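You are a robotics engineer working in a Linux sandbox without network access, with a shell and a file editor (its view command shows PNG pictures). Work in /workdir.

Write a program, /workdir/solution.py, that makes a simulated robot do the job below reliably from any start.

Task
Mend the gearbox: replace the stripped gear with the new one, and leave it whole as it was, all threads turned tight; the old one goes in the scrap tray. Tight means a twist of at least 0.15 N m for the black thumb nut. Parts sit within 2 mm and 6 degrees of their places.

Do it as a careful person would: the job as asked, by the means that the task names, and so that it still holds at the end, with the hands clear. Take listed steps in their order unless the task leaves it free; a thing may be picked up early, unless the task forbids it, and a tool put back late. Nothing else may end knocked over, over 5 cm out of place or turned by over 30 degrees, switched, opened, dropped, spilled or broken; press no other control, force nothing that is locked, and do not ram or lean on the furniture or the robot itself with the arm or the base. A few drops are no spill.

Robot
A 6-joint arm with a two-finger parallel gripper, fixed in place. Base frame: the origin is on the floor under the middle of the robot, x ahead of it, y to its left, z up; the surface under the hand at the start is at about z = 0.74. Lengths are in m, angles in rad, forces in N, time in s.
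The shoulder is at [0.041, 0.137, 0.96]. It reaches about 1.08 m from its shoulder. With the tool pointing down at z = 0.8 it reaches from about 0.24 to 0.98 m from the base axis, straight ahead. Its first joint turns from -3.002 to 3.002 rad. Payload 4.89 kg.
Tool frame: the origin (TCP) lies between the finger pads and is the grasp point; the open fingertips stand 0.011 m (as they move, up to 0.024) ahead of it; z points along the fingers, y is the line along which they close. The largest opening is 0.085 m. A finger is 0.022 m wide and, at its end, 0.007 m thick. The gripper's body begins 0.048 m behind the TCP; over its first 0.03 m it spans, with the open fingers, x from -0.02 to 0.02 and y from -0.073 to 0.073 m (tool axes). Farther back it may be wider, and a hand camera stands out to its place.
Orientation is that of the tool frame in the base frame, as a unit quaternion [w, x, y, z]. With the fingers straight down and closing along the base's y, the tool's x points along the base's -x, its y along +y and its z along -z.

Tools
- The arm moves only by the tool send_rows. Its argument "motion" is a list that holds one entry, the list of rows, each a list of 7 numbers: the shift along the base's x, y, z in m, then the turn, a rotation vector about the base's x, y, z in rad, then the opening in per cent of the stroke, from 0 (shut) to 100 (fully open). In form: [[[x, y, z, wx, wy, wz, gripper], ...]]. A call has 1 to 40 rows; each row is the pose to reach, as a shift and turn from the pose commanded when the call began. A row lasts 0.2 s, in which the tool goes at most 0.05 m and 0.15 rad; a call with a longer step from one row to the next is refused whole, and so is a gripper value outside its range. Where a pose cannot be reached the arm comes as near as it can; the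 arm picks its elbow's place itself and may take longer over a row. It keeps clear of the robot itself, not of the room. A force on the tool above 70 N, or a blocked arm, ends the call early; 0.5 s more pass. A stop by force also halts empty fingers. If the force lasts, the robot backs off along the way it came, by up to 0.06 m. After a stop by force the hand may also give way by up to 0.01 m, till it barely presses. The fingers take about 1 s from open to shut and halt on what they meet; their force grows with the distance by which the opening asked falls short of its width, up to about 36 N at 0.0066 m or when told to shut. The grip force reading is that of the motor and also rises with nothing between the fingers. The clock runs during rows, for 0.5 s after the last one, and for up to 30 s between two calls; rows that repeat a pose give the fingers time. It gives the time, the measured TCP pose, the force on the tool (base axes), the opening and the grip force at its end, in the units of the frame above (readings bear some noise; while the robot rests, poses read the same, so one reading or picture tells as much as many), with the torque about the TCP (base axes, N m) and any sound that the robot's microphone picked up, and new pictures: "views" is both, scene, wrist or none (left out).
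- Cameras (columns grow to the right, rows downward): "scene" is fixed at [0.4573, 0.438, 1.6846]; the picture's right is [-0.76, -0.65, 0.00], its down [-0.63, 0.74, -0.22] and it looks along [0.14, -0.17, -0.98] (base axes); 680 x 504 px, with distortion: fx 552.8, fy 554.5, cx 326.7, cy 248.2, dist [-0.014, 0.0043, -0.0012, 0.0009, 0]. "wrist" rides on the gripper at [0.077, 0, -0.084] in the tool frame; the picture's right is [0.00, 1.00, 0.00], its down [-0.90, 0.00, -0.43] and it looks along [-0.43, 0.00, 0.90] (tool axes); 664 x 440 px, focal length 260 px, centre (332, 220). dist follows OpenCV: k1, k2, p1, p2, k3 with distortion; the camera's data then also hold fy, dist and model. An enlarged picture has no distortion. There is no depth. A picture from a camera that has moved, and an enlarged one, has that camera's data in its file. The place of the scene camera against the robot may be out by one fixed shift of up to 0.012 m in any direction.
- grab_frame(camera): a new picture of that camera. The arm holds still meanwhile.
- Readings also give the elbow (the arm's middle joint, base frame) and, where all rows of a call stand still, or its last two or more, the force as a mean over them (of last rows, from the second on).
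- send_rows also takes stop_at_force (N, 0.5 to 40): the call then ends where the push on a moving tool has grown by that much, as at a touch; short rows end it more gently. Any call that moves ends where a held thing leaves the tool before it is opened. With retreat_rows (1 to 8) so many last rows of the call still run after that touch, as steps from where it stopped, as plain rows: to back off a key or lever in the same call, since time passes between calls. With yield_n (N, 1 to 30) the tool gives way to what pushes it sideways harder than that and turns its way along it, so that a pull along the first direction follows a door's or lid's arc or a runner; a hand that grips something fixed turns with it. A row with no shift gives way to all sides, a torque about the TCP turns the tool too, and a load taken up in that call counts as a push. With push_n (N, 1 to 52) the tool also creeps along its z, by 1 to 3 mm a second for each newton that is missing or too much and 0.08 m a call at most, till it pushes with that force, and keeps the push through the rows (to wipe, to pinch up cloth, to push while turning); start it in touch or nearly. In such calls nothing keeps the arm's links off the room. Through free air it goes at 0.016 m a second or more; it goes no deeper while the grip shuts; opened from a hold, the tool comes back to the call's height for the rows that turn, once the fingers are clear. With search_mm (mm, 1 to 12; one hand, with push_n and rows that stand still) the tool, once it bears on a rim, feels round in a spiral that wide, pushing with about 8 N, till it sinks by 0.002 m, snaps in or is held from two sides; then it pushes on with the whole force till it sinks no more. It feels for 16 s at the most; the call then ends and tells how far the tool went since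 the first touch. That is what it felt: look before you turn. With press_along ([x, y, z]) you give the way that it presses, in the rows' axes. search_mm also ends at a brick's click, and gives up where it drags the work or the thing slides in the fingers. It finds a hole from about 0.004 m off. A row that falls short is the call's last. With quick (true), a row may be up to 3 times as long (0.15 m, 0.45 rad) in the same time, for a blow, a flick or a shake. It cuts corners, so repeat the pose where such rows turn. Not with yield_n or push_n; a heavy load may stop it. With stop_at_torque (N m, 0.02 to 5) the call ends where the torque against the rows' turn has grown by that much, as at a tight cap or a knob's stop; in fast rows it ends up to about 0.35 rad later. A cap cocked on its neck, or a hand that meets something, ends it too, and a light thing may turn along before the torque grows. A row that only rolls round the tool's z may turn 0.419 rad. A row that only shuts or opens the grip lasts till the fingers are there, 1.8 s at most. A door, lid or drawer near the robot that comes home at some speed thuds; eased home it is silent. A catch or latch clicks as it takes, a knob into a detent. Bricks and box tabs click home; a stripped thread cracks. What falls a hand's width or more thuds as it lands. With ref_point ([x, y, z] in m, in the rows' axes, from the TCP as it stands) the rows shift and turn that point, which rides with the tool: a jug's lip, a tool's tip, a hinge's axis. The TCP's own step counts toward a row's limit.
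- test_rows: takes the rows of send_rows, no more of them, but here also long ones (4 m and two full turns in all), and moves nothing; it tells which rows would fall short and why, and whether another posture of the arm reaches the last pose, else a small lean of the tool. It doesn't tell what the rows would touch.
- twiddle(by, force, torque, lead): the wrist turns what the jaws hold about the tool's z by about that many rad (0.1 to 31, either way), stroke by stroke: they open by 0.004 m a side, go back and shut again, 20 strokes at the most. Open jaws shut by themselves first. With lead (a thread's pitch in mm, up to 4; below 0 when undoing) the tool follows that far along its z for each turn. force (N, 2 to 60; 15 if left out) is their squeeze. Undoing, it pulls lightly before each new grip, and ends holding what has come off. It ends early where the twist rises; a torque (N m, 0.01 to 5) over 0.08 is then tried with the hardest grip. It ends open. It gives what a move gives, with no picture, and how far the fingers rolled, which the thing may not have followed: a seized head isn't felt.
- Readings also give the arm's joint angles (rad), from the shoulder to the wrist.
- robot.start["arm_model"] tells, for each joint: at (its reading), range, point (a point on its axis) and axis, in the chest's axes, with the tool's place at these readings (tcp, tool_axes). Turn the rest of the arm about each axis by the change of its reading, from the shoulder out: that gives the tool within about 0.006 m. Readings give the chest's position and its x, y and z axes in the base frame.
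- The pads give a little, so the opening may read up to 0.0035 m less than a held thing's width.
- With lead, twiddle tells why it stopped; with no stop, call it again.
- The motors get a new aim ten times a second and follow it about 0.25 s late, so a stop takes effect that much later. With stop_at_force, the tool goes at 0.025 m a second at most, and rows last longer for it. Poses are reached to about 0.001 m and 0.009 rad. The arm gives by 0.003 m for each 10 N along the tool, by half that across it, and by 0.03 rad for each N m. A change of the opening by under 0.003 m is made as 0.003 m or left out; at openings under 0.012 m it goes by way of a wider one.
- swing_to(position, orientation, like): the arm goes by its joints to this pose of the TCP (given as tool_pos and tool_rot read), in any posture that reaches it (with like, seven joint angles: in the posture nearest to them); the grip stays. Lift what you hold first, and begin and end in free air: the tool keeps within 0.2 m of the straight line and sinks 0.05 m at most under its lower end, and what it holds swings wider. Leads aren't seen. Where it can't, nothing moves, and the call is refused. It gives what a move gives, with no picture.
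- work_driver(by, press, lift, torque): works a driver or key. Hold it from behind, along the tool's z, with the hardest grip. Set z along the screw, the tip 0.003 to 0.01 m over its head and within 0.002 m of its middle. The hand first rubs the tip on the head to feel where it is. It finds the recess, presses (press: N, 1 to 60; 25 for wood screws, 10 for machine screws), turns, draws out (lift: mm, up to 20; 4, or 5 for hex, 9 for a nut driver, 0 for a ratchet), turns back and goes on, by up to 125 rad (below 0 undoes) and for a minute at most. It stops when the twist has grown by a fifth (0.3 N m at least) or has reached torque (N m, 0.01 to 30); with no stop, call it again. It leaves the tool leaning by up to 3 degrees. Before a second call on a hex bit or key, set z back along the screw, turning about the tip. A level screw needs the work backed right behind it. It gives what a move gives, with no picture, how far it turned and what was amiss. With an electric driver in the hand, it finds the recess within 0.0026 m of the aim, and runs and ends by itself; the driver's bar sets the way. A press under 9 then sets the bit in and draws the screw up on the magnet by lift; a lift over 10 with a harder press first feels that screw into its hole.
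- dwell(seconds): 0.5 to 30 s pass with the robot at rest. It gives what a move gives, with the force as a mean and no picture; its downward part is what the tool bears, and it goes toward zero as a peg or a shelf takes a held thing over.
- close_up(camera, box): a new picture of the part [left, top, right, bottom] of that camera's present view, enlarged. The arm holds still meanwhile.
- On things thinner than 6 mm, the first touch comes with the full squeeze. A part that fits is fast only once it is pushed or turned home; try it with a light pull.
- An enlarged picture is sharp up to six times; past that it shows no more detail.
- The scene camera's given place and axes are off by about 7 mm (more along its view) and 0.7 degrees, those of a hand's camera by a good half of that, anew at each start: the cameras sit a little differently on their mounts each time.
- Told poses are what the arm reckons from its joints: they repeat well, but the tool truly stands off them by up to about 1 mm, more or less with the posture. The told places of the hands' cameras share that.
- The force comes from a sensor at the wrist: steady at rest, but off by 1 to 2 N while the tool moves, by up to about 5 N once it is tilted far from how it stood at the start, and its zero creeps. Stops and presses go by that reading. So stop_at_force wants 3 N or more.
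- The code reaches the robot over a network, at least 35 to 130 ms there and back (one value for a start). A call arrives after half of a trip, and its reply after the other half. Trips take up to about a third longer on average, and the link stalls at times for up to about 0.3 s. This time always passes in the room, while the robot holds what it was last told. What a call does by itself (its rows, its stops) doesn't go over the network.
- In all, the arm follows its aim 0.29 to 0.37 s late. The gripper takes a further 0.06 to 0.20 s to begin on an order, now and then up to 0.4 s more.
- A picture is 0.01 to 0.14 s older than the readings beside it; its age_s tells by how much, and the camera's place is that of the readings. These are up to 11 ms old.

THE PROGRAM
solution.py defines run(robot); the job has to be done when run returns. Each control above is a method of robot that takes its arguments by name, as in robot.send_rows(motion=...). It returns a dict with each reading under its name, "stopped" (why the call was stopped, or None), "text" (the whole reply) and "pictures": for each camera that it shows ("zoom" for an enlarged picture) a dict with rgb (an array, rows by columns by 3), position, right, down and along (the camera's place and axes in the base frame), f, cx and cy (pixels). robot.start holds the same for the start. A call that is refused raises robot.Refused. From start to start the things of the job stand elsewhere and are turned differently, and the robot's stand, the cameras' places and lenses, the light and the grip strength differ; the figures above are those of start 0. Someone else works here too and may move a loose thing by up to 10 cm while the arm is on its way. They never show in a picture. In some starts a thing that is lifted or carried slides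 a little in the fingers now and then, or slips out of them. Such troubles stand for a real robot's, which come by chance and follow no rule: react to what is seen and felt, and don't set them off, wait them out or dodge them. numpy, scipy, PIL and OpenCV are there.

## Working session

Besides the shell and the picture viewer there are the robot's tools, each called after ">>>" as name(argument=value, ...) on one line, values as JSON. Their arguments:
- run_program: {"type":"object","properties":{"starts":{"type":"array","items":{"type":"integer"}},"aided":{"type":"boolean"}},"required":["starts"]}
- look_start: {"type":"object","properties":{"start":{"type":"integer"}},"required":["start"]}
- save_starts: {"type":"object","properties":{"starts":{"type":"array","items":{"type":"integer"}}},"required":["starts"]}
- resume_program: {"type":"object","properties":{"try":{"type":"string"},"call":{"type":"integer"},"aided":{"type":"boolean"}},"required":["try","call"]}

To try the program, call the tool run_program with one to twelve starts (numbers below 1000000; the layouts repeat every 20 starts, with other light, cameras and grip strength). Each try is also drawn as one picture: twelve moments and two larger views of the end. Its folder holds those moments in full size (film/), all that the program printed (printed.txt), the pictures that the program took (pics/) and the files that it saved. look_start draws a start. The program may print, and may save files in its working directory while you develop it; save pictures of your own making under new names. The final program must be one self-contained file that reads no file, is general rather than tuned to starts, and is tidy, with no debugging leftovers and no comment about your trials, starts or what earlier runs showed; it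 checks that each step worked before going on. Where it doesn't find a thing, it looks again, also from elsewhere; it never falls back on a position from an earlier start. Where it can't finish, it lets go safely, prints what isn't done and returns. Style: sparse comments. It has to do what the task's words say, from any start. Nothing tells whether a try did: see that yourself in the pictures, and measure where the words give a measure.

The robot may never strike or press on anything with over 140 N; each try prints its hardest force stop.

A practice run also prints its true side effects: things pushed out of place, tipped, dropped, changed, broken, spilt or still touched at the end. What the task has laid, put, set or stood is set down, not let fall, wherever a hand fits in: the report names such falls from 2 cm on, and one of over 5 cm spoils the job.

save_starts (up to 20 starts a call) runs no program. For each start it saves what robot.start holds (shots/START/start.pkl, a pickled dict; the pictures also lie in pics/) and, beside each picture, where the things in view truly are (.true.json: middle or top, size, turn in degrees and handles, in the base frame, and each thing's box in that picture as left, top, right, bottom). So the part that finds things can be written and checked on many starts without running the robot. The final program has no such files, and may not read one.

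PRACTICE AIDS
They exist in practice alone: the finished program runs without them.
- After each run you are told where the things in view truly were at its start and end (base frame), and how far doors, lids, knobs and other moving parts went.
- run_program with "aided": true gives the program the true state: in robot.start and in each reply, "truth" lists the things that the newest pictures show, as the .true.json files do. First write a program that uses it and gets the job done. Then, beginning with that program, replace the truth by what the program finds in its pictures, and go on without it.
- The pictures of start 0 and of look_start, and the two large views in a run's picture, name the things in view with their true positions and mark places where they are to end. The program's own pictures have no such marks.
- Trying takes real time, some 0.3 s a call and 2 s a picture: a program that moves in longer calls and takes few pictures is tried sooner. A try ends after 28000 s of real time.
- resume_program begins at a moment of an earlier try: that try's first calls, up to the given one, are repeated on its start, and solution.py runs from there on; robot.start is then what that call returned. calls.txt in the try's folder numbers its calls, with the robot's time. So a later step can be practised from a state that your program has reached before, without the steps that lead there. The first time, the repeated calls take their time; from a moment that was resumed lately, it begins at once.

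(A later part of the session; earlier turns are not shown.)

```bash
cd /workdir && cat src/b_see.py src/c_parts.py
```

```text
# ---------------------------------------------------------------- pictures and edges

def greenness(rgb):
    return (2 * rgb[..., 1] - rgb[..., 0] - rgb[..., 2]) / (rgb.sum(-1) + 12)


# Edge channels, scaled so that a clear edge is a step of about 1. Single ones fall outwards.
CHANNELS = {
    'colour': lambda rgb: rgb / 80,
    'bright': lambda rgb: rgb.mean(-1, keepdims=True) / 50,
    'dark': lambda rgb: -rgb.mean(-1, keepdims=True) / 45,
    'off mat': lambda rgb: -greenness(rgb)[..., None] / 0.22,
}


def colours(rgb):
    hue, richness, value = cv2.split(cv2.cvtColor(np.nan_to_num(rgb), cv2.COLOR_RGB2HSV))

    def tinted(middle, spread, least):
        return (np.abs(wrap(hue - middle, 360)) < spread) & (richness > least)

    mat = tinted(148, 27, 0.2)
    off_mat = np.isfinite(rgb).all(-1) & ~mat
    value = value / (np.median(value[mat]) if mat.any() else 110)
    return {
        'mat': mat,
        'off mat': off_mat,
        'red': tinted(0, 13, 0.3),
        'orange': tinted(22, 12, 0.55),
        'tan': tinted(38, 16, 0.2) & (richness < 0.55),
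        'blue': tinted(220, 22, 0.3),
        'white': (richness < 0.22) & (value > 1.25),
        'grey': (richness < 0.22) & (value > 0.7),
        'black': off_mat & (richness < 0.4) & (value < 0.85),
    }


class Picture:
    def __init__(self, data):
        self.rgb = cv2.GaussianBlur(data['rgb'].astype(np.float32), (0, 0), 0.6)
        axes = np.c_[data['right'], data['down'], data['along']]
        self.told = Pose(np.array(data['position']), Rotation.from_matrix(axes).as_matrix())
        self.camera = self.told
        self.f = data['f']
        self.centre = np.array([data['cx'], data['cy']]) - 0.5

    def rays(self, points):
        local = (points - self.camera.pos) @ self.camera.rot
        return local / np.maximum(local[..., 2:], 1e-3)

    def project(self, points):
        return np.clip(self.rays(points)[..., :2] * self.f + self.centre, -2e4, 2e4).astype(np.float32)

    def sample(self, points):
        """The colours at these points in space; NaN where they can't be seen."""
        pixels = self.project(points).reshape(-1, points.shape[-2], 2)
        return cv2.remap(self.rgb, pixels, None, cv2.INTER_LINEAR, borderValue=(np.nan,) * 3).reshape(points.shape)

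    def repainted(self, rgb, blur):
        picture = copy(self)
        picture.rgb = cv2.GaussianBlur(rgb.astype(np.float32), (0, 0), blur)
        return picture

    def blank(self):
        return np.zeros(self.rgb.shape[:2], np.uint8)

    def hide(self, corners):
        hull = cv2.convexHull(np.round(self.project(corners)).astype(np.int32))
        self.rgb[cv2.fillConvexPoly(self.blank(), hull, 1) > 0] = np.nan


@dataclass
class Outline:
    """Points on level edges of a thing, with their outward normals, in the thing's own frame."""
    points: np.ndarray
    normals: np.ndarray
    channel: str

    @classmethod
    def around(cls, corners, levels, channel, spacing=1.0):
        """The corners run counterclockwise."""
        points, normals = [], []
        for a, b in zip(corners, np.roll(corners, -1, 0)):
            count = max(1, round(gap(a, b) / spacing))
            points += [level(a + (b - a) * (k + 0.5) / count, z) for k in range(count) for z in levels]
            normals += [np.array([b[1] - a[1], a[0] - b[0], 0]) / gap(a, b)] * (count * len(levels))
        return cls(np.array(points), np.array(normals), channel)

    def only(self, keep):
        return Outline(self.points[keep], self.normals[keep], self.channel)


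@dataclass
class Shape:
    """A prism whose rim shows against the background, and further edges on top of it."""
    corners: np.ndarray
    bottom: float
    top: float
    rim: Outline
    marks: list = field(default_factory=list)
    faces: tuple = ()       # the coarse outlines that show from above and from below

    @property
    def middle(self):
        return UP * (self.bottom + self.top) / 2

    def slices(self, count=9):
        return [np.c_[self.corners, np.full(len(self.corners), z)]
                for z in np.linspace(self.bottom, self.top, count)]

    def outlines(self, pose, picture):
        covered = picture.blank()
        for corners in self.slices():
            cv2.fillPoly(covered, [np.round(picture.project(pose(corners)) * 16).astype(np.int32)], 1, shift=4)
        pixel = np.linalg.norm(pose.pos - picture.camera.pos) / picture.f
        beyond = picture.project(pose(self.rim.points + 2.2 * pixel * self.rim.normals))
        bare = cv2.remap(covered, beyond[None], None, cv2.INTER_NEAREST)[0] == 0
        facing = ((pose.inverse()(picture.camera.pos) - self.rim.points) * self.rim.normals).sum(1) > 0
        return [self.rim.only(bare & (facing == (self.rim.points[:, 2] < self.top))), *self.marks]


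def rectangle(length, width, at=0.0):
    return np.array([[1, 1], [-1, 1], [-1, -1], [1, -1]]) * [length / 2, width / 2] + [at, 0]


def ring(radius, count=32, at=0.0):
    angles = np.arange(count) * 2 * np.pi / count
    return np.c_[at + radius * np.cos(angles), radius * np.sin(angles)]


def cogs(count, profile, phase=0.0):
    """A toothed wheel; profile lists (radius, half thickness) from root to tip."""
    tooth = [(r, -t) for r, t in profile] + list(profile[::-1])
    tooth = np.array([[np.sqrt(r * r - t * t), t, 0] for r, t in tooth])
    return np.vstack([tooth @ spin(2 * np.pi * (k + phase) / count).T for k in range(count)])[:, :2]


def block(x, y, z):
    return np.array([[a, b, c] for a in x for b in y for c in z])


def span(reach, step):
    count = round(reach / step)
    return np.arange(-count, count + 1) * step


def strength(change):
    return change[..., 0] if change.shape[-1] == 1 else np.linalg.norm(change, axis=-1)


def best_pose(picture, outlines, poses, shifts, blur):
    """Of these poses, each with every shift, the one whose outlines lie on the clearest edges."""
    scores = np.zeros((len(poses), len(shifts)))
    for row, pose in zip(scores, poses):
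        for outline in (o for o in outlines if len(o.points)):
            inner, outer = (CHANNELS[outline.channel](picture.sample(
                pose(outline.points + side * blur * outline.normals) + shifts[:, None])) for side in (-1, 1))
            row += np.nan_to_num(np.clip(strength(inner - outer), -0.6, 0.6)).sum(1)
    pose, shift = np.unravel_index(np.argmax(scores), scores.shape)
    return Pose(poses[pose].pos + shifts[shift], poses[pose].rot)


@dataclass
class Edges:
    """The edges found in a picture near a thing's outlines."""
    picture: Picture
    points: np.ndarray
    normals: np.ndarray
    rays: np.ndarray
    sought: int

    @classmethod
    def find(cls, picture, outlines, pose, reach):
        pixel = np.linalg.norm(pose.pos - picture.camera.pos) / picture.f
        step = pixel / 2
        offsets = span(reach + 4 * pixel, step)
        found, sought = [np.zeros((3, 0, 3))], 0
        for outline in (o for o in outlines if len(o.points)):
            lines = pose(outline.points[:, None] + offsets[:, None] * outline.normals[:, None])
            values = CHANNELS[outline.channel](picture.sample(lines))
            slope = strength(-ndimage.gaussian_filter1d(values, 2, 1, order=1, truncate=3))[:, 6:-6] * 8
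            seen = np.isfinite(slope).all(1)
            sought += seen.sum()
            slope = np.nan_to_num(slope)
            peak = np.argmax(slope * (1 - 0.3 * (offsets[6:-6] / offsets[-7]) ** 2), 1)
            rows, inside = np.arange(len(peak)), np.clip(peak, 1, slope.shape[1] - 2)
            a, b, c = (slope[rows, inside + k] for k in (-1, 0, 1))
            offset = offsets[inside + 6] + step * np.clip((a - c) / np.minimum(2 * (a - 2 * b + c), -1e-6), -1, 1)
            good = seen & (peak == inside) & (b > 0.2)
            points, normals = outline.points[good], outline.normals[good]
            found.append((points, normals, picture.rays(pose(points + offset[good, None] * normals))))
        return cls(picture, *(np.vstack(part) for part in zip(*found)), sought)

    def misfit(self, pose, camera=None):
        """How far each edge lies outside the outline, in mm."""
        eye = pose.inverse() * (camera or self.picture.camera)
        rays = self.rays @ eye.rot.T
        hits = eye.pos + rays * ((self.points[:, 2] - eye.pos[2]) / rays[:, 2])[:, None]
        return 1e3 * ((hits - self.points) * self.normals).sum(1)

    def support(self, pose):
        """The share of the visible outline that lies on an edge."""
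        pixel = 1e3 * np.linalg.norm(pose.pos - self.picture.camera.pos) / self.picture.f
        return float((np.abs(self.misfit(pose)) < 0.25 + 0.4 * pixel).sum() / max(self.sought, 30))


def softened(misfit, scale):
    return misfit / (1 + (misfit / scale) ** 2) ** 0.4


def fit(picture, shape, pose, slack, reaches, axes=np.eye(3)):
    """Refines a pose on the edges. slack: how far it may move along and turn about the axes."""
    start, step = pose, np.zeros(6)

    def moved(step):
        return start.nudged(((step * slack).reshape(2, 3) @ axes.T).ravel())

    for reach in reaches:
        edges = Edges.find(picture, shape.outlines(pose, picture), pose, reach)
        step = least_squares(lambda s: np.r_[softened(edges.misfit(moved(s)), 300 * reach), 0.4 * s], step).x
        pose = moved(step)
    return pose, edges


class Map:
    """A picture laid flat on a level plane and sorted by colour."""
    STEP = 0.002

    def __init__(self, picture, centre, reach):
        line = span(reach, self.STEP)
        self.centre, self.reach = np.array(centre), line[-1]
        self.points = self.centre + np.stack(np.meshgrid(line, line, [0]), -1)[:, :, 0]
        self.rgb = picture.sample(self.points)
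        self.masks = colours(self.rgb)

    def board(self):
        """The area that the mat covers."""
        solid = cv2.morphologyEx(self.masks['mat'].astype(np.uint8), cv2.MORPH_OPEN, np.ones((5, 5), np.uint8))
        labels, count = ndimage.label(solid)
        sizes = np.bincount(labels.ravel())[1:]
        if not count:
            return solid > 0
        pixels = cv2.findNonZero(np.isin(labels, 1 + np.flatnonzero(sizes > 0.2 * sizes.max())).astype(np.uint8))
        return cv2.fillConvexPoly(np.zeros_like(solid), cv2.convexHull(pixels), 1) > 0

    def distances(self, point):
        return np.linalg.norm(self.points[..., :2] - point[:2], axis=-1)

    def within(self, pose, size):
        """The area of a rectangle of this size."""
        return (np.abs(pose.inverse()(self.points)[..., :2]) < np.divide(size, 2)).all(-1)

    def bare(self, area):
        """The part of this area that has its usual colour."""
        seen = area & np.isfinite(self.rgb).all(-1)
        shade = np.log(np.nan_to_num(self.rgb) + 15)
        return seen & (np.abs(shade - np.median(shade[seen], 0)).max(-1) < 0.3) if seen.any() else seen

    def pixels(self, points):
        return (np.asarray(points)[..., :2] - self.centre[:2] + self.reach) / self.STEP

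    def read(self, image, points):
        columns, rows = self.pixels(points).T
        return ndimage.map_coordinates(np.asarray(image, float), [rows, columns], order=1, mode='nearest').T

    def matches(self, colour, patches, yaws=(0.0,), least=0.5, beyond=0.0):
        """Poses on the board, or so far beyond it, at which just these patches have the colour; best first."""
        half = int(max(np.linalg.norm(p, axis=1).max() for p in patches) / self.STEP) + 8
        mask, scores = self.masks[colour].astype(np.float32), []
        for yaw in yaws:
            inside = np.zeros((2 * half + 1,) * 2, np.uint8)
            for patch in patches:
                pixels = patch @ spin(yaw)[:2, :2].T / self.STEP + half
                cv2.fillPoly(inside, [np.round(pixels * 16).astype(np.int32)], 1, shift=4)
            away = ndimage.distance_transform_edt(inside == 0)
            band = (away > 1.5) & (away < 6)
            scores.append(cv2.filter2D(mask, -1, inside / inside.sum() - band / band.sum(),
                                       borderType=cv2.BORDER_CONSTANT))
        near = ndimage.distance_transform_edt(~self.board()) * self.STEP <= beyond
        score, turns = np.max(scores, 0) * near, np.argmax(scores, 0)
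        found = []
        while len(found) < 3 and score.max() > least:
            peak = np.unravel_index(np.argmax(score), score.shape)
            found.append(Pose.flat(self.points[peak], yaws[turns[peak]]))
            score[self.distances(self.points[peak]) < half * self.STEP] = 0
        return found


# ---------------------------------------------------------------- the gearbox
# Its frame has its origin on the board under its middle, x along the bar towards the red gear.

STUDS = (0.09, -0.09)
SHAFTS = (-0.0265, 0.01, 0.0465)
GEAR_SEATS = (0.042, 0.049, 0.056)
BAR_SEAT, NUT_SEAT, SHAFT_TIP, STUD_TIP = 0.073, 0.078, 0.077, 0.089
REST_PLACES, REST_TOP = (-0.065, 0.065), 0.0085
TRAY_SIZE, TRAY_FLOOR, TRAY_RIM = np.array([0.1, 0.09]), 0.004, 0.02
BOARD_SIZE, BOARD_THICKNESS = np.array([0.72, 0.34]), 0.009
DISC_PITCH, PINION_PITCH = 2 * np.pi / 26, 2 * np.pi / 10
THREAD_PITCH, THREAD_LENGTH = 0.001, 0.006

PLATE = rectangle(0.21, 0.084)
BAR = rectangle(0.204, 0.024)
TRAY = rectangle(*TRAY_SIZE)
RESTS = [rectangle(0.007, 0.044, at) for at in REST_PLACES]
DISC = cogs(26, [(0.0231, 0.00135), (0.0249, 0.0013), (0.0264, 0.0009), (0.02762, 0.00038)], phase=0.5)
COARSE_DISC = cogs(26, [(0.0231, 0.00135), (0.02762, 0.0006)], phase=0.5)
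PINION = cogs(10, [(0.0075, 0.0014), (0.0093, 0.0015), (0.0107, 0.001), (0.0118, 0.0003)])
KNURL = ring(0.01235, 48)


def hole(radius, z, at=0.0):
    return Outline.around(ring(radius, 16, at), [z], 'dark')


def border(corners, z, spacing=1.0):
    return Outline.around(corners, [z], 'colour', spacing)


def bar_holes(z):
    return [hole(0.0029, z, at) for at in SHAFTS]


def gear_shape(crown, *drum):
    marks = [Outline.around(crown, [0.016], 'bright'), hole(0.00285, 0.016)]
    faces = [border(COARSE_DISC, 0.0055), marks[1], *drum], [border(COARSE_DISC, 0), hole(0.00285, 0)]
    return Shape(DISC, 0, 0.0055, Outline.around(DISC, [0, 0.0055], 'colour'), marks, faces)


def nut_shape():
    marks = [hole(0.0033, 0.014)]
    faces = ([border(KNURL[::2], 0.0135), *marks],
             [border(KNURL[::2], 0.0053), border(ring(0.0075, 16), 0), hole(0.0033, 0)])
    return Shape(KNURL, 0.0053, 0.0135, Outline.around(KNURL, [0.0053, 0.0135], 'colour'), marks, faces)


def bar_shape():
    def holes(z):
        rims = [border(ring(0.003, 8, at), z) for at in SHAFTS + STUDS]
        return Outline(np.vstack([r.points for r in rims]), np.vstack([r.normals for r in rims]), 'colour')

    marks = bar_holes(0.005) + [hole(0.0033, 0.005, at) for at in STUDS]
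    faces = tuple([border(BAR, z, 0.008), holes(z)] for z in (0.005, 0))
    return Shape(BAR, 0, 0.005, Outline.around(BAR, [0, 0.005], 'colour', 0.003), marks, faces)


def frame_shape():
    """The base plate, less the middle of its ends, where the top bar may pass for its edge."""
    rim = Outline.around(PLATE, [0.0112], 'off mat', 0.002)
    return Shape(PLATE, 0, 0.0112, rim.only(np.abs(rim.points[:, 1]) > 0.023))


def gearbox_shape():
    sides = Outline.around(rectangle(0.13, 0.024), [NUT_SEAT], 'bright', 0.004)
    return replace(FRAME, marks=[sides.only(sides.normals[:, 0] == 0), *bar_holes(NUT_SEAT)])


FRAME = frame_shape()
GEARBOX = gearbox_shape()
COMPOUND_GEAR = gear_shape(PINION)
DRUM_GEAR = gear_shape(ring(0.0128), border(ring(0.0128, 16), 0.016))
NUT = nut_shape()
TOP_BAR = bar_shape()
TOOTH_GAPS = (np.arange(26) + 0.5) * DISC_PITCH


@dataclass(eq=False)
class Part:
    name: str
    colour: str
    shape: Shape
    patch: np.ndarray       # what shows of it from above
    place: Pose             # in the gearbox
    tip: float              # the height at which it meets its shaft or stud
    period: float           # the turn after which its rim looks the same
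    grips: np.ndarray       # the tool's headings that suit it
    lift: float             # of the TCP over its foot
    width: float
    opening: float
    mounted: bool = True
    fallen: bool = False    # it may lie any way
    pose: Pose = None       # where it last was
    grip: Pose = None       # how it sits in the tool
    phase: float = 0.0      # its turn in the gearbox

    @property
    def radius(self):
        return np.linalg.norm(self.shape.corners, axis=1).max()

    @property
    def girth(self):
        return np.ptp(self.shape.corners[:, 1])

    @property
    def hull(self):
        rim = rectangle(0.206, 0.026) if self.shape is TOP_BAR else ring(self.radius + 0.002, 12)
        return np.array([level(p, z) for p in rim for z in (0, self.shape.top + 0.002)])

    def lowest(self, pose):
        """The height of its lowest point at this pose."""
        ends = np.vstack([np.c_[ring(0.0075), np.full(32, z)] for z in (0, 0.014 if self.shape is NUT else 0.016)])
        return pose(np.vstack(self.shape.slices(2) + [ends] * (self.shape is not TOP_BAR)))[:, 2].min()


def gear(name, colour, stage, **state):
    common = name, colour
    seat = ring(0.024), Pose.flat([SHAFTS[stage], 0, GEAR_SEATS[stage]]), SHAFT_TIP, DISC_PITCH
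    if stage == 2:
        return Part(*common, DRUM_GEAR, *seat, TOOTH_GAPS, 0.021, 0.055, 0.069, **state)
    return Part(*common, COMPOUND_GEAR, *seat, np.arange(10) * PINION_PITCH, 0.0315, 0.0225, 0.032, **state)


def nut(name, stud):
    return Part(name, 'black', NUT, ring(0.011), Pose.flat([stud, 0, NUT_SEAT]), STUD_TIP, 0,
                np.arange(24) * np.pi / 12, 0.0265, 0.0244, 0.036)


def top_bar():
    return Part('top bar', 'grey', TOP_BAR, BAR, Pose.flat([0, 0, BAR_SEAT]), STUD_TIP, np.pi,
                np.array([0, np.pi]), 0.019, 0.024, 0.038)
```

```bash
cd /workdir && cat src/d_eye.py src/d_room.py
```

```text
# ---------------------------------------------------------------- the hand camera

class Eye:
    def __init__(self, robot, arm):
        self.robot, self.arm = robot, arm
        self.whole = Picture(robot.start['pictures']['wrist'])
        self.mount = arm.pose.inverse() * self.whole.told
        self.correction = Pose.flat([0, 0, 0])

    def look(self, points=None):
        """A picture enlarged on these points, with the hand blanked out."""
        size = np.array(self.whole.rgb.shape[1::-1])
        low, high = np.zeros(2), size
        if points is not None:
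            self.whole.camera = self.arm.pose * self.mount * self.correction
            pixels = np.clip(self.whole.project(points), 0, size)
            low, high = pixels.min(0), pixels.max(0)
        half = size / 2 * np.clip(((high - low) / size).max(), 1 / 6, 1)
        middle = np.clip((low + high) / 2, half, size - half)
        box = [int(round(v)) for v in (*(middle - half), *(middle + half))]
        picture = Picture(self.robot.close_up(camera='wrist', box=box)['pictures']['zoom'])
        # The tool's position is told more truly than the camera's.
        picture.told.pos = self.arm.pose.pos - picture.told.rot @ self.mount.inverse().pos
        picture.camera = picture.told * self.correction
        self.hide_hand(picture)
        return picture

    def hide_hand(self, picture):
        tool, half, tip = self.arm.pose, self.arm.width / 2, tip_reach(self.arm.width)
        finger = np.vstack([block((-0.012, 0.012), (half - 0.0005, half + 0.009), (tip + 0.0005, tip - 0.04)),
                            block((-0.015, 0.015), (half + 0.016,), (tip - 0.008,)),
                            block((-0.02, 0.02), (half + 0.008, 0.078), (-0.04, -0.065))])
        for corners in (finger, finger * [1, -1, 1], block((-0.02, 0.035), (-0.05, 0.05), (-0.052, -0.07))):
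            picture.hide(tool(corners))

    def calibrate(self, views, frame):
        """Finds the camera's true place on the hand from the gearbox's edges in several views."""
        def unpack(step):
            return Pose(step[:3], turn(step[3:6])), frame * Pose.flat([step[6], step[7], 0], step[8])

        def misfit(step):
            correction, pose = unpack(step)
            gaps = np.concatenate([e.misfit(pose, e.picture.told * correction) for e in views])
            return np.r_[softened(gaps, 0.3), 30 * step[:6]]

        step = np.zeros(9)
        for reach in (0.002, 0.001, 0.0007):
            step = least_squares(misfit, step, x_scale=0.001).x
            self.correction, pose = unpack(step)
            for view in views:
                view.picture.camera = view.picture.told * self.correction
            views = [Edges.find(e.picture, GEARBOX.outlines(pose, e.picture), pose, reach) for e in views]
        return pose, views


LYING = [0.005, 0.005, 0, 0, 0, 0.1]
HELD = [0.005, 0.0005, 0.003, 0.003, 0.04, 0.1]


def recognise(picture, part, guess, shifts, slack, leans=((0, 0, 0),), heading=None):
    """The pose of a part near a guess, and how well the picture bears it out.

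    Shifts, leans and slack go by the axes of the heading, or else of the guess."""
    shape, toothed = part.shape, part.period == DISC_PITCH
    axes = spin(guess.yaw if heading is None else heading)
    turns = span(0.12, 0.035) if toothed else span(0.04, 0.02) if part.period else (0.0,)
    poses = [Pose(guess.pos, turn(axes @ lean) @ guess.rot @ spin(yaw)) for lean in leans for yaw in turns]
    outlines = shape.outlines(guess, picture)
    pose = best_pose(picture, outlines[:1] if toothed else outlines, poses, shifts @ axes.T, 0.0007)
    slack = np.array(slack) * [1, 1, 1, 1, 1, part.period > 0]
    pose, _ = fit(picture, shape, pose, slack, (0.0012, 0.0008), axes)
    if shape is COMPOUND_GEAR or shape is TOP_BAR:
        turns = span(np.pi / 2 - 0.1, DISC_PITCH) if toothed else (0, np.pi)
        poses = [Pose(pose.pos, pose.rot @ spin(yaw)) for yaw in turns]
        pose = best_pose(picture, shape.marks, poses, np.zeros((1, 3)), 0.0004)
    pose, edges = fit(picture, shape, pose, slack, (0.0008, 0.0005), axes)
    return pose, edges.support(pose)


class Search:
    """Finds a part that may lie any way, from several pictures."""
    SWARM = 500

    def __init__(self, pictures, part):
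        self.pictures, self.part, self.shape = pictures, part, part.shape
        self.shades = [p.repainted(np.log(p.rgb + 15), 0.8) for p in pictures]
        votes = (np.select([m[part.colour], m['mat'], m['off mat']], [1, -1, -0.3])
                 for m in (colours(p.rgb) for p in pictures))
        self.votes = [p.repainted(np.dstack([v] * 3), 3) for p, v in zip(pictures, votes)]
        rim = border(part.patch, 0, 0.025).points[::1 if part.shape is TOP_BAR else 3]
        self.inside = np.vstack([0.95 * rim, 0.55 * rim]) + part.shape.middle

    def likeness(self, middles, rots, blur):
        def placed(points):
            return (points - self.shape.middle) @ rots.transpose(0, 2, 1) + middles[:, None]

        inside = placed(self.inside)
        total = sum(np.nan_to_num(votes.sample(inside)[..., 0]).mean(1) for votes in self.votes)
        for side, outlines in zip((1, -1), self.shape.faces):
            for outline, weight in zip(outlines, (1, 0.5, 0.5)):
                inner, outer = (placed(outline.points + way * blur * outline.normals) for way in (-1, 1))
                for picture in self.shades:
                    shown = side * ((picture.camera.pos - middles) * rots[:, :, 2]).sum(1) > 0
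                    if shown.any():
                        change = picture.sample(outer[shown]) - picture.sample(inner[shown])
                        step = 1.7 * change.mean(-1) if outline.channel == 'dark' else strength(change)
                        total[shown] += weight * np.nan_to_num(np.clip(2 * step, -0.3, 1) - 0.3).mean(1)
        return total / len(self.pictures)

    def first_swarm(self, guess, floor, random):
        count = self.SWARM
        middles = level(guess.pos, floor) + random.uniform([-0.02, -0.02, 0], [0.02, 0.02, 0.02], (count, 3))
        middles[::3, 2] += random.uniform(0, 0.08, len(middles[::3]))
        angles = random.uniform(0, 2 * np.pi, (count, 3))
        halves = np.pi * random.integers(0, 2, count)
        if self.shape is TOP_BAR:
            angles = np.c_[guess.yaw + halves, random.normal(0, 0.4, count), np.zeros(count)]
        else:
            angles[:, 1] = np.where(random.random(count) < 0.6, halves, angles[:, 1])
        return middles, Rotation.from_euler('ZXZ', angles).as_matrix()

    def labelled(self, pose):
        """Whether the bar shows the lettering of its upper side."""
        along = np.linspace(-0.072, -0.054, 40)
        strips = (pose(block(along, across, [0.005])) for across in (span(0.0015, 0.0005), (-0.006, 0.006)))
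        letters, beside = ([p.sample(strip).mean() for p in self.pictures] for strip in strips)
        return (np.divide(letters, beside) < 0.93).any()

    def swarm(self, guess, floor, random):
        """The best of many poses that take ever smaller steps, and its likeness."""
        count, culled = self.SWARM, self.SWARM // 8
        middles, rots = self.first_swarm(guess, floor, random)
        lever = np.array([0.015, 0.1, 0.1]) if self.shape is TOP_BAR else self.part.radius
        for size in np.geomspace(0.005, 0.0002, 45):
            step = random.normal(0, size, (count, 6)) * (random.random((count, 6)) < 0.5)
            middles, rots = np.r_[middles, middles + step[:, :3]], np.r_[rots, rots @ turn(1.5 * step[:, 3:] / lever)]
            scores = self.likeness(middles, rots, np.clip(size, 0.0004, 0.0015)) - (middles[:, 2] < floor - 0.012)
            kept = np.arange(count) + count * (scores[count:] > scores[:count])
            kept = kept[np.argsort(-scores[kept])]
            kept[-culled:] = kept[:culled]
            middles, rots = middles[kept], rots[kept]
        return Pose(middles[0] - rots[0] @ self.shape.middle, rots[0]), scores[kept[0]]

    def near(self, guess, floor):
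        results = []
        for seed in range(5):
            results.append(self.swarm(guess, floor, np.random.default_rng(seed)))
            pose, likeness = max(results, key=lambda result: result[1])
            if not 0.3 < likeness < 1.7:
                break
        if self.shape is TOP_BAR:
            over, under = sorted([pose, pose * Pose(2 * self.shape.middle, turn([np.pi, 0, 0]))], key=lambda p: p.tilt)
            pose = over if self.labelled(over) else under
        return pose, likeness


# ---------------------------------------------------------------- room for the hand

BODY = np.vstack([block((-0.02, 0.02), span(0.075, 0.015), [-0.045]),
                  block(np.linspace(0.05, 0.095, 4), span(0.045, 0.0225), [-0.08]),
                  *[np.c_[ring(0.045 if z > -0.2 else 0.06, 12), np.full(12, z)] for z in span(0.1, 0.025) - 0.19]])


def finger_points(width):
    """Points on the fingers and their links, on their way from a little wider to this opening."""
    def layer(across, beyond, z):
        return block(across, np.outer([-1, 1], width / 2 + np.array(beyond)).ravel(), z)

    tip = tip_reach(width)
    return np.vstack([layer(span(0.011, 0.0055), (0.001, 0.008, 0.014), [tip]),
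                      layer((-0.014, 0.014), (0.008, 0.022), [tip - 0.015]),
                      layer((-0.018, 0.018), (0.008, 0.02, 0.032), (-0.01, -0.027))])


class Room:
    """How high things stand on and around the board, but for one part."""

    def __init__(self, charts, job, part):
        chart = self.chart = charts[0]
        board, frame, self.floor = job.board, job.frame, job.board.pos[2]
        on_board = chart.within(board, BOARD_SIZE + 0.03)
        table = np.any([c.bare(chart.within(board, (0.82, 0.82)) & ~on_board) for c in charts], 0)
        mat = np.any([on_board & ~chart.within(board, BOARD_SIZE - 0.03), *(c.masks['mat'] for c in charts)], 0)
        hull = cv2.convexHull(np.round(chart.pixels(part.pose(part.hull))).astype(np.int32))
        under = cv2.fillConvexPoly(np.zeros(mat.shape, np.uint8), hull, 1) > 0
        gears = [frame * g.place for g in (job.old, *job.gears) if g.mounted]
        layers = [(on_board, 0.024), (table, -BOARD_THICKNESS), (mat & on_board, 0),
                  (under, min(part.lowest(part.pose) - self.floor, 0)),
                  (chart.within(job.tray, TRAY_SIZE + 0.006), TRAY_RIM + 0.001),
                  (chart.within(job.tray, TRAY_SIZE - 0.012), TRAY_FLOOR),
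                  *[(chart.within(job.rests * Pose.flat([x, 0, 0]), (0.016, 0.054)), REST_TOP) for x in REST_PLACES],
                  (chart.within(frame, (0.212, 0.086)), 0.012),
                  *[(chart.distances(g.pos) < 0.03, g.pos[2] - self.floor + 0.008) for g in gears],
                  (chart.within(frame, (0.196, 0.024)), STUD_TIP + 0.003),
                  (board.inverse()(chart.points)[..., 1] > 0.185, 0.26)]
        self.heights = np.full(mat.shape, 0.04)
        for area, height in layers:
            self.heights[area] = height

    def clash(self, points):
        """0 if these points are all clear, about 1 if one meets something, and more the deeper it goes."""
        depth = max((self.chart.read(self.heights, points) + self.floor - points[:, 2]).max(), 0)
        return min(depth / 0.004, 1) + depth / 0.04
```

```bash
cd /workdir && sed -n 1,330p src/e_job.py
```

```text
# ---------------------------------------------------------------- the job

TRAVEL = 0.135      # height of the TCP over the board at which it clears the gearbox with a part
CARRY = 0.13        # likewise of a part's middle, whichever way it hangs
ATTEMPTS = 6
TIGHT = 0.28
SHOVE = 0.05
HAND = np.vstack([block((-0.025, 0.025), span(0.075, 0.015), (-0.045,)),
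                  block(np.linspace(0.04, 0.11, 5), (-0.035, 0, 0.035), (-0.05,))])
OVERVIEWS = [(0, 0, -1), (0.1, 0, -1), (-0.1, 0, -1), (0, 0, 0), (0, 0, 2), (0.2, -0.15, 0), (-0.15, -0.15, 2)]
CALIBRATION_VIEWS = [(-0.08, 0.055, -1), (0, 0.055, -1), (0.08, 0.055, -1), (0.02, 0, 0),
                     (-0.04, 0, 0), (0, -0.055, 1), (0.03, 0, 2)]
PITCH_STEP, EASY_PITCH, STEEPEST_GRASP = np.radians([5, 50, 66])


def unrest(tilt):
    """How bad it is to let a part go at this tilt: either it tips upright, or it had better lie flat."""
    return tilt if tilt < 1.25 else 2 + np.pi - tilt


class Job:
    def __init__(self, robot):
        self.robot = robot
        self.arm = Arm(robot)
        self.eye = Eye(robot, self.arm)
        self.nuts = [nut('nut at the drum end', STUDS[0]), nut('nut at the motor end', STUDS[1])]
        self.bar = top_bar()
        self.old = gear('stripped gear', 'tan', 0)
        self.gears = [gear('new gear', 'white', 0, mounted=False),
                      gear('blue gear', 'blue', 1), gear('red gear', 'red', 2)]
        self.parts = [*self.nuts, self.bar, self.old, *self.gears]
        self.board = self.frame = self.rests = self.tray = self.chart = self.room = self.held = None

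    def steps(self):
        new, blue, red = self.gears
        return [('find the gearbox', self.find_gearbox),
                *[(f'take off the {p.name}', partial(self.take_off, p)) for p in (*self.nuts, self.bar, red, blue)],
                ('put the stripped gear in the scrap tray', self.scrap),
                *[(f'fit the {p.name}', partial(self.install, p)) for p in (new, blue, red, self.bar)],
                *[(f'screw on and tighten the {p.name}', partial(self.screw_on, p)) for p in self.nuts],
                ('check the work', self.check)]

    # ------------------------------------------------------------ finding things

    def aloft(self, tool):
        """This pose at the height for travel; a part gripped any way is carried by its middle."""
        part = self.held
        depth = tool.pos[2] - (tool * part.grip)(part.shape.middle)[2] if part and part.fallen else 0
        return tool.at(self.board.pos[2] + max(TRAVEL, CARRY + depth))

    def rise(self):
        above = self.aloft(self.arm.aim)
        if self.arm.aim.pos[2] < above.pos[2] - 0.002:
            self.arm.reach(above, step=0.012)
        if above.tilt < np.pi - 0.15:
            self.arm.reach(self.aloft(Pose.down(above.pos, above.yaw)))

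    def look(self, points=None):
        picture = self.eye.look(points)
        if self.held:
            picture.hide((self.arm.pose * self.held.grip)(self.held.hull))
        return picture

    def overviews(self):
        """Pictures of the whole board, each from another place."""
        for x, y, quarters in OVERVIEWS:
            self.rise()
            tool = self.board * Pose.down([x, y, 0.28], quarters * np.pi / 2)
            self.arm.reach(self.arm.eased(tool), None if self.held else STROKE, rest=1)
            yield self.look()

    def lay_out(self, picture, height):
        return Map(picture, self.board([0, 0, height]), 0.42)

    def find_board(self):
        for _ in range(3):
            scene = Picture(self.robot.grab_frame(camera='scene')['pictures']['scene'])
            chart = Map(scene, level(self.arm.pose.pos, BOARD_LEVEL), 0.9)
            points = chart.points[chart.board()]
            if len(points) * Map.STEP ** 2 > 0.15:
                middle, (length, width), angle = cv2.minAreaRect(points[:, :2].astype(np.float32))
                yaw = np.radians(angle + 90 * (width > length))
                across = heading(middle) - np.pi / 2
                self.board = Pose.flat([*middle, BOARD_LEVEL], across + wrap(yaw - across, np.pi))
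                return
            self.arm.reach(Pose(self.arm.aim.pos * [0.8, 0.8, 1], self.arm.aim.rot))
        raise Failed('the board is not in sight')

    def find_frame(self):
        for picture in self.overviews():
            for guess in self.lay_out(picture, FRAME.top).matches('off mat', [PLATE], span(np.pi / 2, 0.05), 0.6):
                guess = guess.raised(-FRAME.top)
                pose = best_pose(picture, FRAME.outlines(guess, picture), [guess.turned(a) for a in span(0.06, 0.02)],
                                 block(span(0.016, 0.002), span(0.016, 0.002), span(0.012, 0.006)), 0.002)
                pose, edges = fit(picture, FRAME, pose, [0.01, 0.01, 0.01, 0, 0, 0.05], (0.004, 0.002))
                if edges.support(pose) < 0.45:
                    continue
                if self.frame:
                    return Pose.flat(level(pose.pos, self.frame.pos[2]),
                                     self.frame.yaw + wrap(pose.yaw - self.frame.yaw, np.pi))
                chart = Map(picture, pose([0, 0, GEAR_SEATS[2] + DRUM_GEAR.top]), 0.1)
                drum = np.c_[ring(0.02, 24, SHAFTS[2]), np.zeros(24)]
                return max(pose, pose.turned(np.pi), key=lambda p: chart.read(chart.masks['red'], p(drum)).sum())
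        raise Failed('the gearbox is not in sight')

    def calibration_views(self, frame):
        views = []
        for x, y, quarters in CALIBRATION_VIEWS:
            tool = frame * Pose.down([x, y, TRAVEL + 0.012], quarters * np.pi / 2)
            self.arm.reach(self.arm.eased(tool), rest=2)
            picture = self.look(frame(block((-0.115, 0.115), (-0.05, 0.05), (FRAME.top,))))
            pose = best_pose(picture, GEARBOX.outlines(frame, picture), [frame.turned(a) for a in span(0.04, 0.02)],
                             block(span(0.024, 0.002), span(0.024, 0.002), span(0.006, 0.006)), 0.0018)
            pose, edges = fit(picture, GEARBOX, pose, [0.01] * 5 + [0.02], (0.003, 0.002, 0.001))
            if edges.support(pose) > 0.5:
                views.append(edges)
        return views

    def find_gearbox(self):
        """Also finds the camera's true place, and the board's height by a touch on the top bar."""
        self.find_board()
        for _ in range(3):
            frame = self.find_frame()
            views = self.calibration_views(frame)
            if len(views) < len(CALIBRATION_VIEWS) - 1:
                continue
            frame, views = self.eye.calibrate(views, frame)
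            if min(view.support(frame) for view in views) < 0.5:
                continue
            above = frame * Pose.down([-0.008, 0, TRAVEL + 0.012], 0)
            self.arm.reach(above, 0.0)
            touched = self.arm.go(above.raised(-0.07), step=0.002, stop_at_force=4)
            surface = self.arm.pose.pos[2] - tip_reach(0) - NUT_SEAT
            self.arm.reach(above, self.nuts[0].opening)
            if touched:
                self.board = self.board.at(surface)
                self.frame, _ = self.eye.calibrate(views, frame.at(surface))
                return
        raise Failed('the gearbox could not be measured')

    def survey(self, yaw=0.0):
        """Measures the loose frame anew, and how a held part sits in the fingers."""
        for _ in range(3):
            self.rise()
            view = self.frame.turned(yaw)
            self.arm.reach(view * Pose.down([0.012, 0, TRAVEL], 0), rest=2)
            if self.held:
                self.measure_grip()
            picture = self.look(view(block((-0.05, 0.115), (-0.055, 0.055), (FRAME.top,))))
            pose = best_pose(picture, FRAME.outlines(self.frame, picture),
                             [self.frame.turned(a) for a in span(0.06, 0.015)],
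                             block(span(0.008, 0.001), span(0.008, 0.001), [0]), 0.001)
            pose, edges = fit(picture, FRAME, pose, LYING, (0.002, 0.001))
            on_end = (np.abs(edges.misfit(pose)) < 0.4) & (edges.normals[:, 0] != 0)
            if edges.support(pose) > 0.6 and on_end.sum() >= 6:
                self.frame = pose
                return
            self.frame = self.find_frame()
        raise Failed('the frame could not be measured')

    def inspect(self, part, guess):
        """Looks closely whether the part is near this pose; if so, gives the picture."""
        self.rise()
        self.arm.reach(self.aloft(Pose.down(guess.pos, self.grasp(part, guess).yaw)), part.opening, rest=2)
        picture = self.look(np.vstack([guess(part.hull) + d for d in block((-0.02, 0.02), (-0.02, 0.02), [0])]))
        shifts = block(span(0.01, 0.001), span(0.01, 0.001), [0])
        pose, support = recognise(picture, part, guess, shifts, LYING)
        if support < 0.55:
            return None
        part.pose = pose
        return picture

    def plausible(self, point, part):
        """Whether a part may be sought there: within reach, not behind the board, and not where another one is."""
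        others = [self.frame * p.place if p.mounted else p.pose for p in self.parts if p is not part]
        return (0.3 < gap(point, self.arm.shoulder) < 0.95 and self.board.inverse()(point)[1] < 0.19
                and all(np.linalg.norm(pose.pos - point) > 0.015 for pose in others if pose))

    def sightings(self, part, least=0.5, beyond=0.0):
        yaws = span(np.pi / 2, 0.03) if part is self.bar else (self.frame.yaw,)
        for picture in self.overviews():
            for match in self.lay_out(picture, part.shape.top).matches(part.colour, [part.patch], yaws, least, beyond):
                match = match.at(self.board.pos[2])
                if self.plausible(match.pos, part):
                    yield match

    def locate(self, part):
        """Finds a part that stands upright, and gives a close picture of it."""
        if part.mounted:
            self.survey()
        known = self.frame * part.place if part.mounted else part.pose
        for guess in chain([known] if known else [], self.sightings(part)):
            picture = self.inspect(part, guess)
            if picture:
                part.mounted = gap(part.pose.pos, self.frame(part.place.pos)) < 0.003
                if part.mounted:
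                    part.phase = part.pose.yaw - self.frame.yaw
                return picture
        return None

    def seated(self, part):
        self.survey()
        place = self.frame * part.place
        if not self.inspect(part, place):
            return False
        part.phase = part.pose.yaw - self.frame.yaw
        return (np.linalg.norm(part.pose.pos - place.pos) < 0.0015 and part.pose.tilt < 0.04
                and (part is not self.bar or abs(wrap(part.phase)) < 0.05))

    # ------------------------------------------------------------ handling

    def overhang(self, tool):
        return max(self.board.inverse()(tool(HAND))[:, 1].max() - 0.17, 0)

    def awkwardness(self, tool):
        """How near the hand would come to the gearbox and to what stands behind the board."""
        hand = self.frame.inverse()(tool(HAND))
        room = np.hypot(np.maximum(np.abs(hand[:, 0]) - STUDS[0], 0), hand[:, 1])
        crowding = np.where(hand[:, 2] < STUD_TIP + 0.011, 0.03 - room, 0).max()
        return (300 * max(crowding, 0) + 60 * self.overhang(tool) + 20 * (abs(self.arm.wrist_for(tool)) > WRIST_RANGE)
                + 0.3 * abs(wrap(tool.yaw - self.frame.yaw)))

    def grasp(self, part, pose, picture=None):
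        """The tool's pose for gripping a part that lies at this pose."""
        tools = [self.arm.leaned(pose * Pose.down([0, 0, part.lift], yaw), pose.pos) for yaw in part.grips]
        costs = [self.awkwardness(tool) + 30 * abs(tool.rot[:, 1] @ pose.rot[:, 2]) for tool in tools]
        if picture and not part.mounted and part.shape is not COMPOUND_GEAR:
            chart = Map(picture, pose.pos, 0.06)
            reach = part.opening / 2 + np.array([0.001, 0.005, 0.009])
            fingers = block(span(0.012, 0.006), np.r_[reach, -reach], [0])
            costs = [c + 10 * chart.read(chart.masks['off mat'], t(fingers)).mean() for c, t in zip(costs, tools)]
        tool = tools[int(np.argmin(costs))]
        return tool.at(max(tool.pos[2], self.board.pos[2] + tip_reach(part.width) + 0.001))

    def hover(self, tool, opening=None):
        """Comes over this pose, the tool upright on the way."""
        self.rise()
        if tool.tilt < np.pi - 0.15:
            self.arm.reach(self.aloft(Pose.down(tool.pos, tool.yaw)), opening)
        self.arm.reach(self.aloft(tool), opening)

    def seize(self, part, tool, width, opening):
        """Grips and lifts a part, if it is where and as wide as expected."""
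        self.hover(tool, opening)
        self.arm.go(tool, step=0.005, stop_at_force=8)
        if self.arm.pose.pos[2] < tool.pos[2] + 0.003:
            self.arm.fingers(0)
            if abs(self.arm.width - width) < 0.003:
                self.lift(part)
                return True
            self.arm.fingers(opening)
        return False

    def pick(self, part):
        for attempt in range(ATTEMPTS):
            if part.fallen:
                self.recover(part, attempt > 1)
            picture = self.locate(part)
            if picture and self.seize(part, self.grasp(part, part.pose, picture), part.width, part.opening):
                return
            part.fallen = True
        raise Failed(f'the {part.name} could not be gripped')

    def lift(self, part):
        part.grip = self.arm.pose.inverse() * part.pose
        self.held, self.arm.load = part, self.arm.width
        above = self.aloft(self.arm.aim)
        for _ in range(3):
            if not self.arm.go(above, step=0.005, stop_at_force=12):
                part.mounted = False
                return
        self.release()
        raise Failed(f'the {part.name} is stuck')

    def release(self):
        part, self.held = self.held, None
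        part.pose = self.arm.pose * part.grip
        self.arm.fingers(part.girth + 0.014 if part.fallen else part.opening)

    def measure_grip(self):
        part, tool = self.held, self.arm.pose
        guess = tool * part.grip
        picture = self.eye.look(np.vstack([guess(part.hull) + d for d in block((-0.01, 0.01), (-0.01, 0.01), [0])]))
        shifts = block(span(0.004, 0.001), [0], span(0.002, 0.002))
        pose, support = recognise(picture, part, guess, shifts, HELD, heading=tool.yaw)
        if support < 0.72:
            shifts = block(span(0.014, 0.001), [0], span(0.012, 0.002))
            leans = block([0], span(0.35, 0.05), [0])
            slid = recognise(picture, part, guess, shifts, HELD, leans, tool.yaw)
            pose, support = max((pose, support), slid, key=lambda result: result[1])
        if support < 0.55:
            raise Askew('sits askew in the fingers')
        part.grip = tool.inverse() * pose

    def lower(self, tool, slow):
        """Goes down till it touches, gently from the height slow on, and gives the height that is left."""
        if not self.arm.go(tool.raised(slow), step=0.005, stop_at_force=7):
            self.arm.go(tool.raised(-0.006), step=0.002, stop_at_force=4)
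        return self.arm.pose.pos[2] - tool.pos[2]

    def set_down(self, pose, height=TRAVEL):
        """Carries the held part at this height and sets it down at this pose, unless something is in the way."""
        def tool_for(yaw):
            tool = self.arm.leaned(pose.turned(yaw) * part.grip.inverse(), pose.pos)
            return tool.raised(part.radius * np.sin((tool * part.grip).tilt))

        part, height = self.held, self.board.pos[2] + height
        yaw = min((0.0,) if part is self.bar else span(np.pi, 0.2), key=lambda a: self.awkwardness(tool_for(a)))
        self.arm.reach(tool_for(yaw).at(height), rest=1)
        with suppress(Askew):
            self.measure_grip()
        tool = tool_for((self.arm.pose * part.grip).yaw - pose.yaw)
        self.arm.reach(tool.at(height))
        if self.lower(tool, 0.012) > 0.006:
            self.rise()
            return False
        self.release()
        part.pose = Pose.flat(level(part.pose.pos, pose.pos[2]), part.pose.yaw)
        self.rise()
        return True

    def free_spots(self, part):
        """Clear places on the mat near the gearbox, best first."""
        chart, side = self.chart, np.sign(part.place.pos[0] - 0.02)
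        room = ndimage.distance_transform_edt(chart.masks['mat'] & ~chart.within(self.rests, (0.21, 0.06))) * Map.STEP
        wanted = self.frame([0.15 * side, -0.11, 0] if part.shape is NUT else [0.05 * side, 0.108, 0])
        stretch = np.maximum(chart.distances(self.arm.shoulder) - 0.82, 0)
        cost = chart.distances(wanted) + 3 * stretch + 9 * (room < part.radius + 0.022)
```

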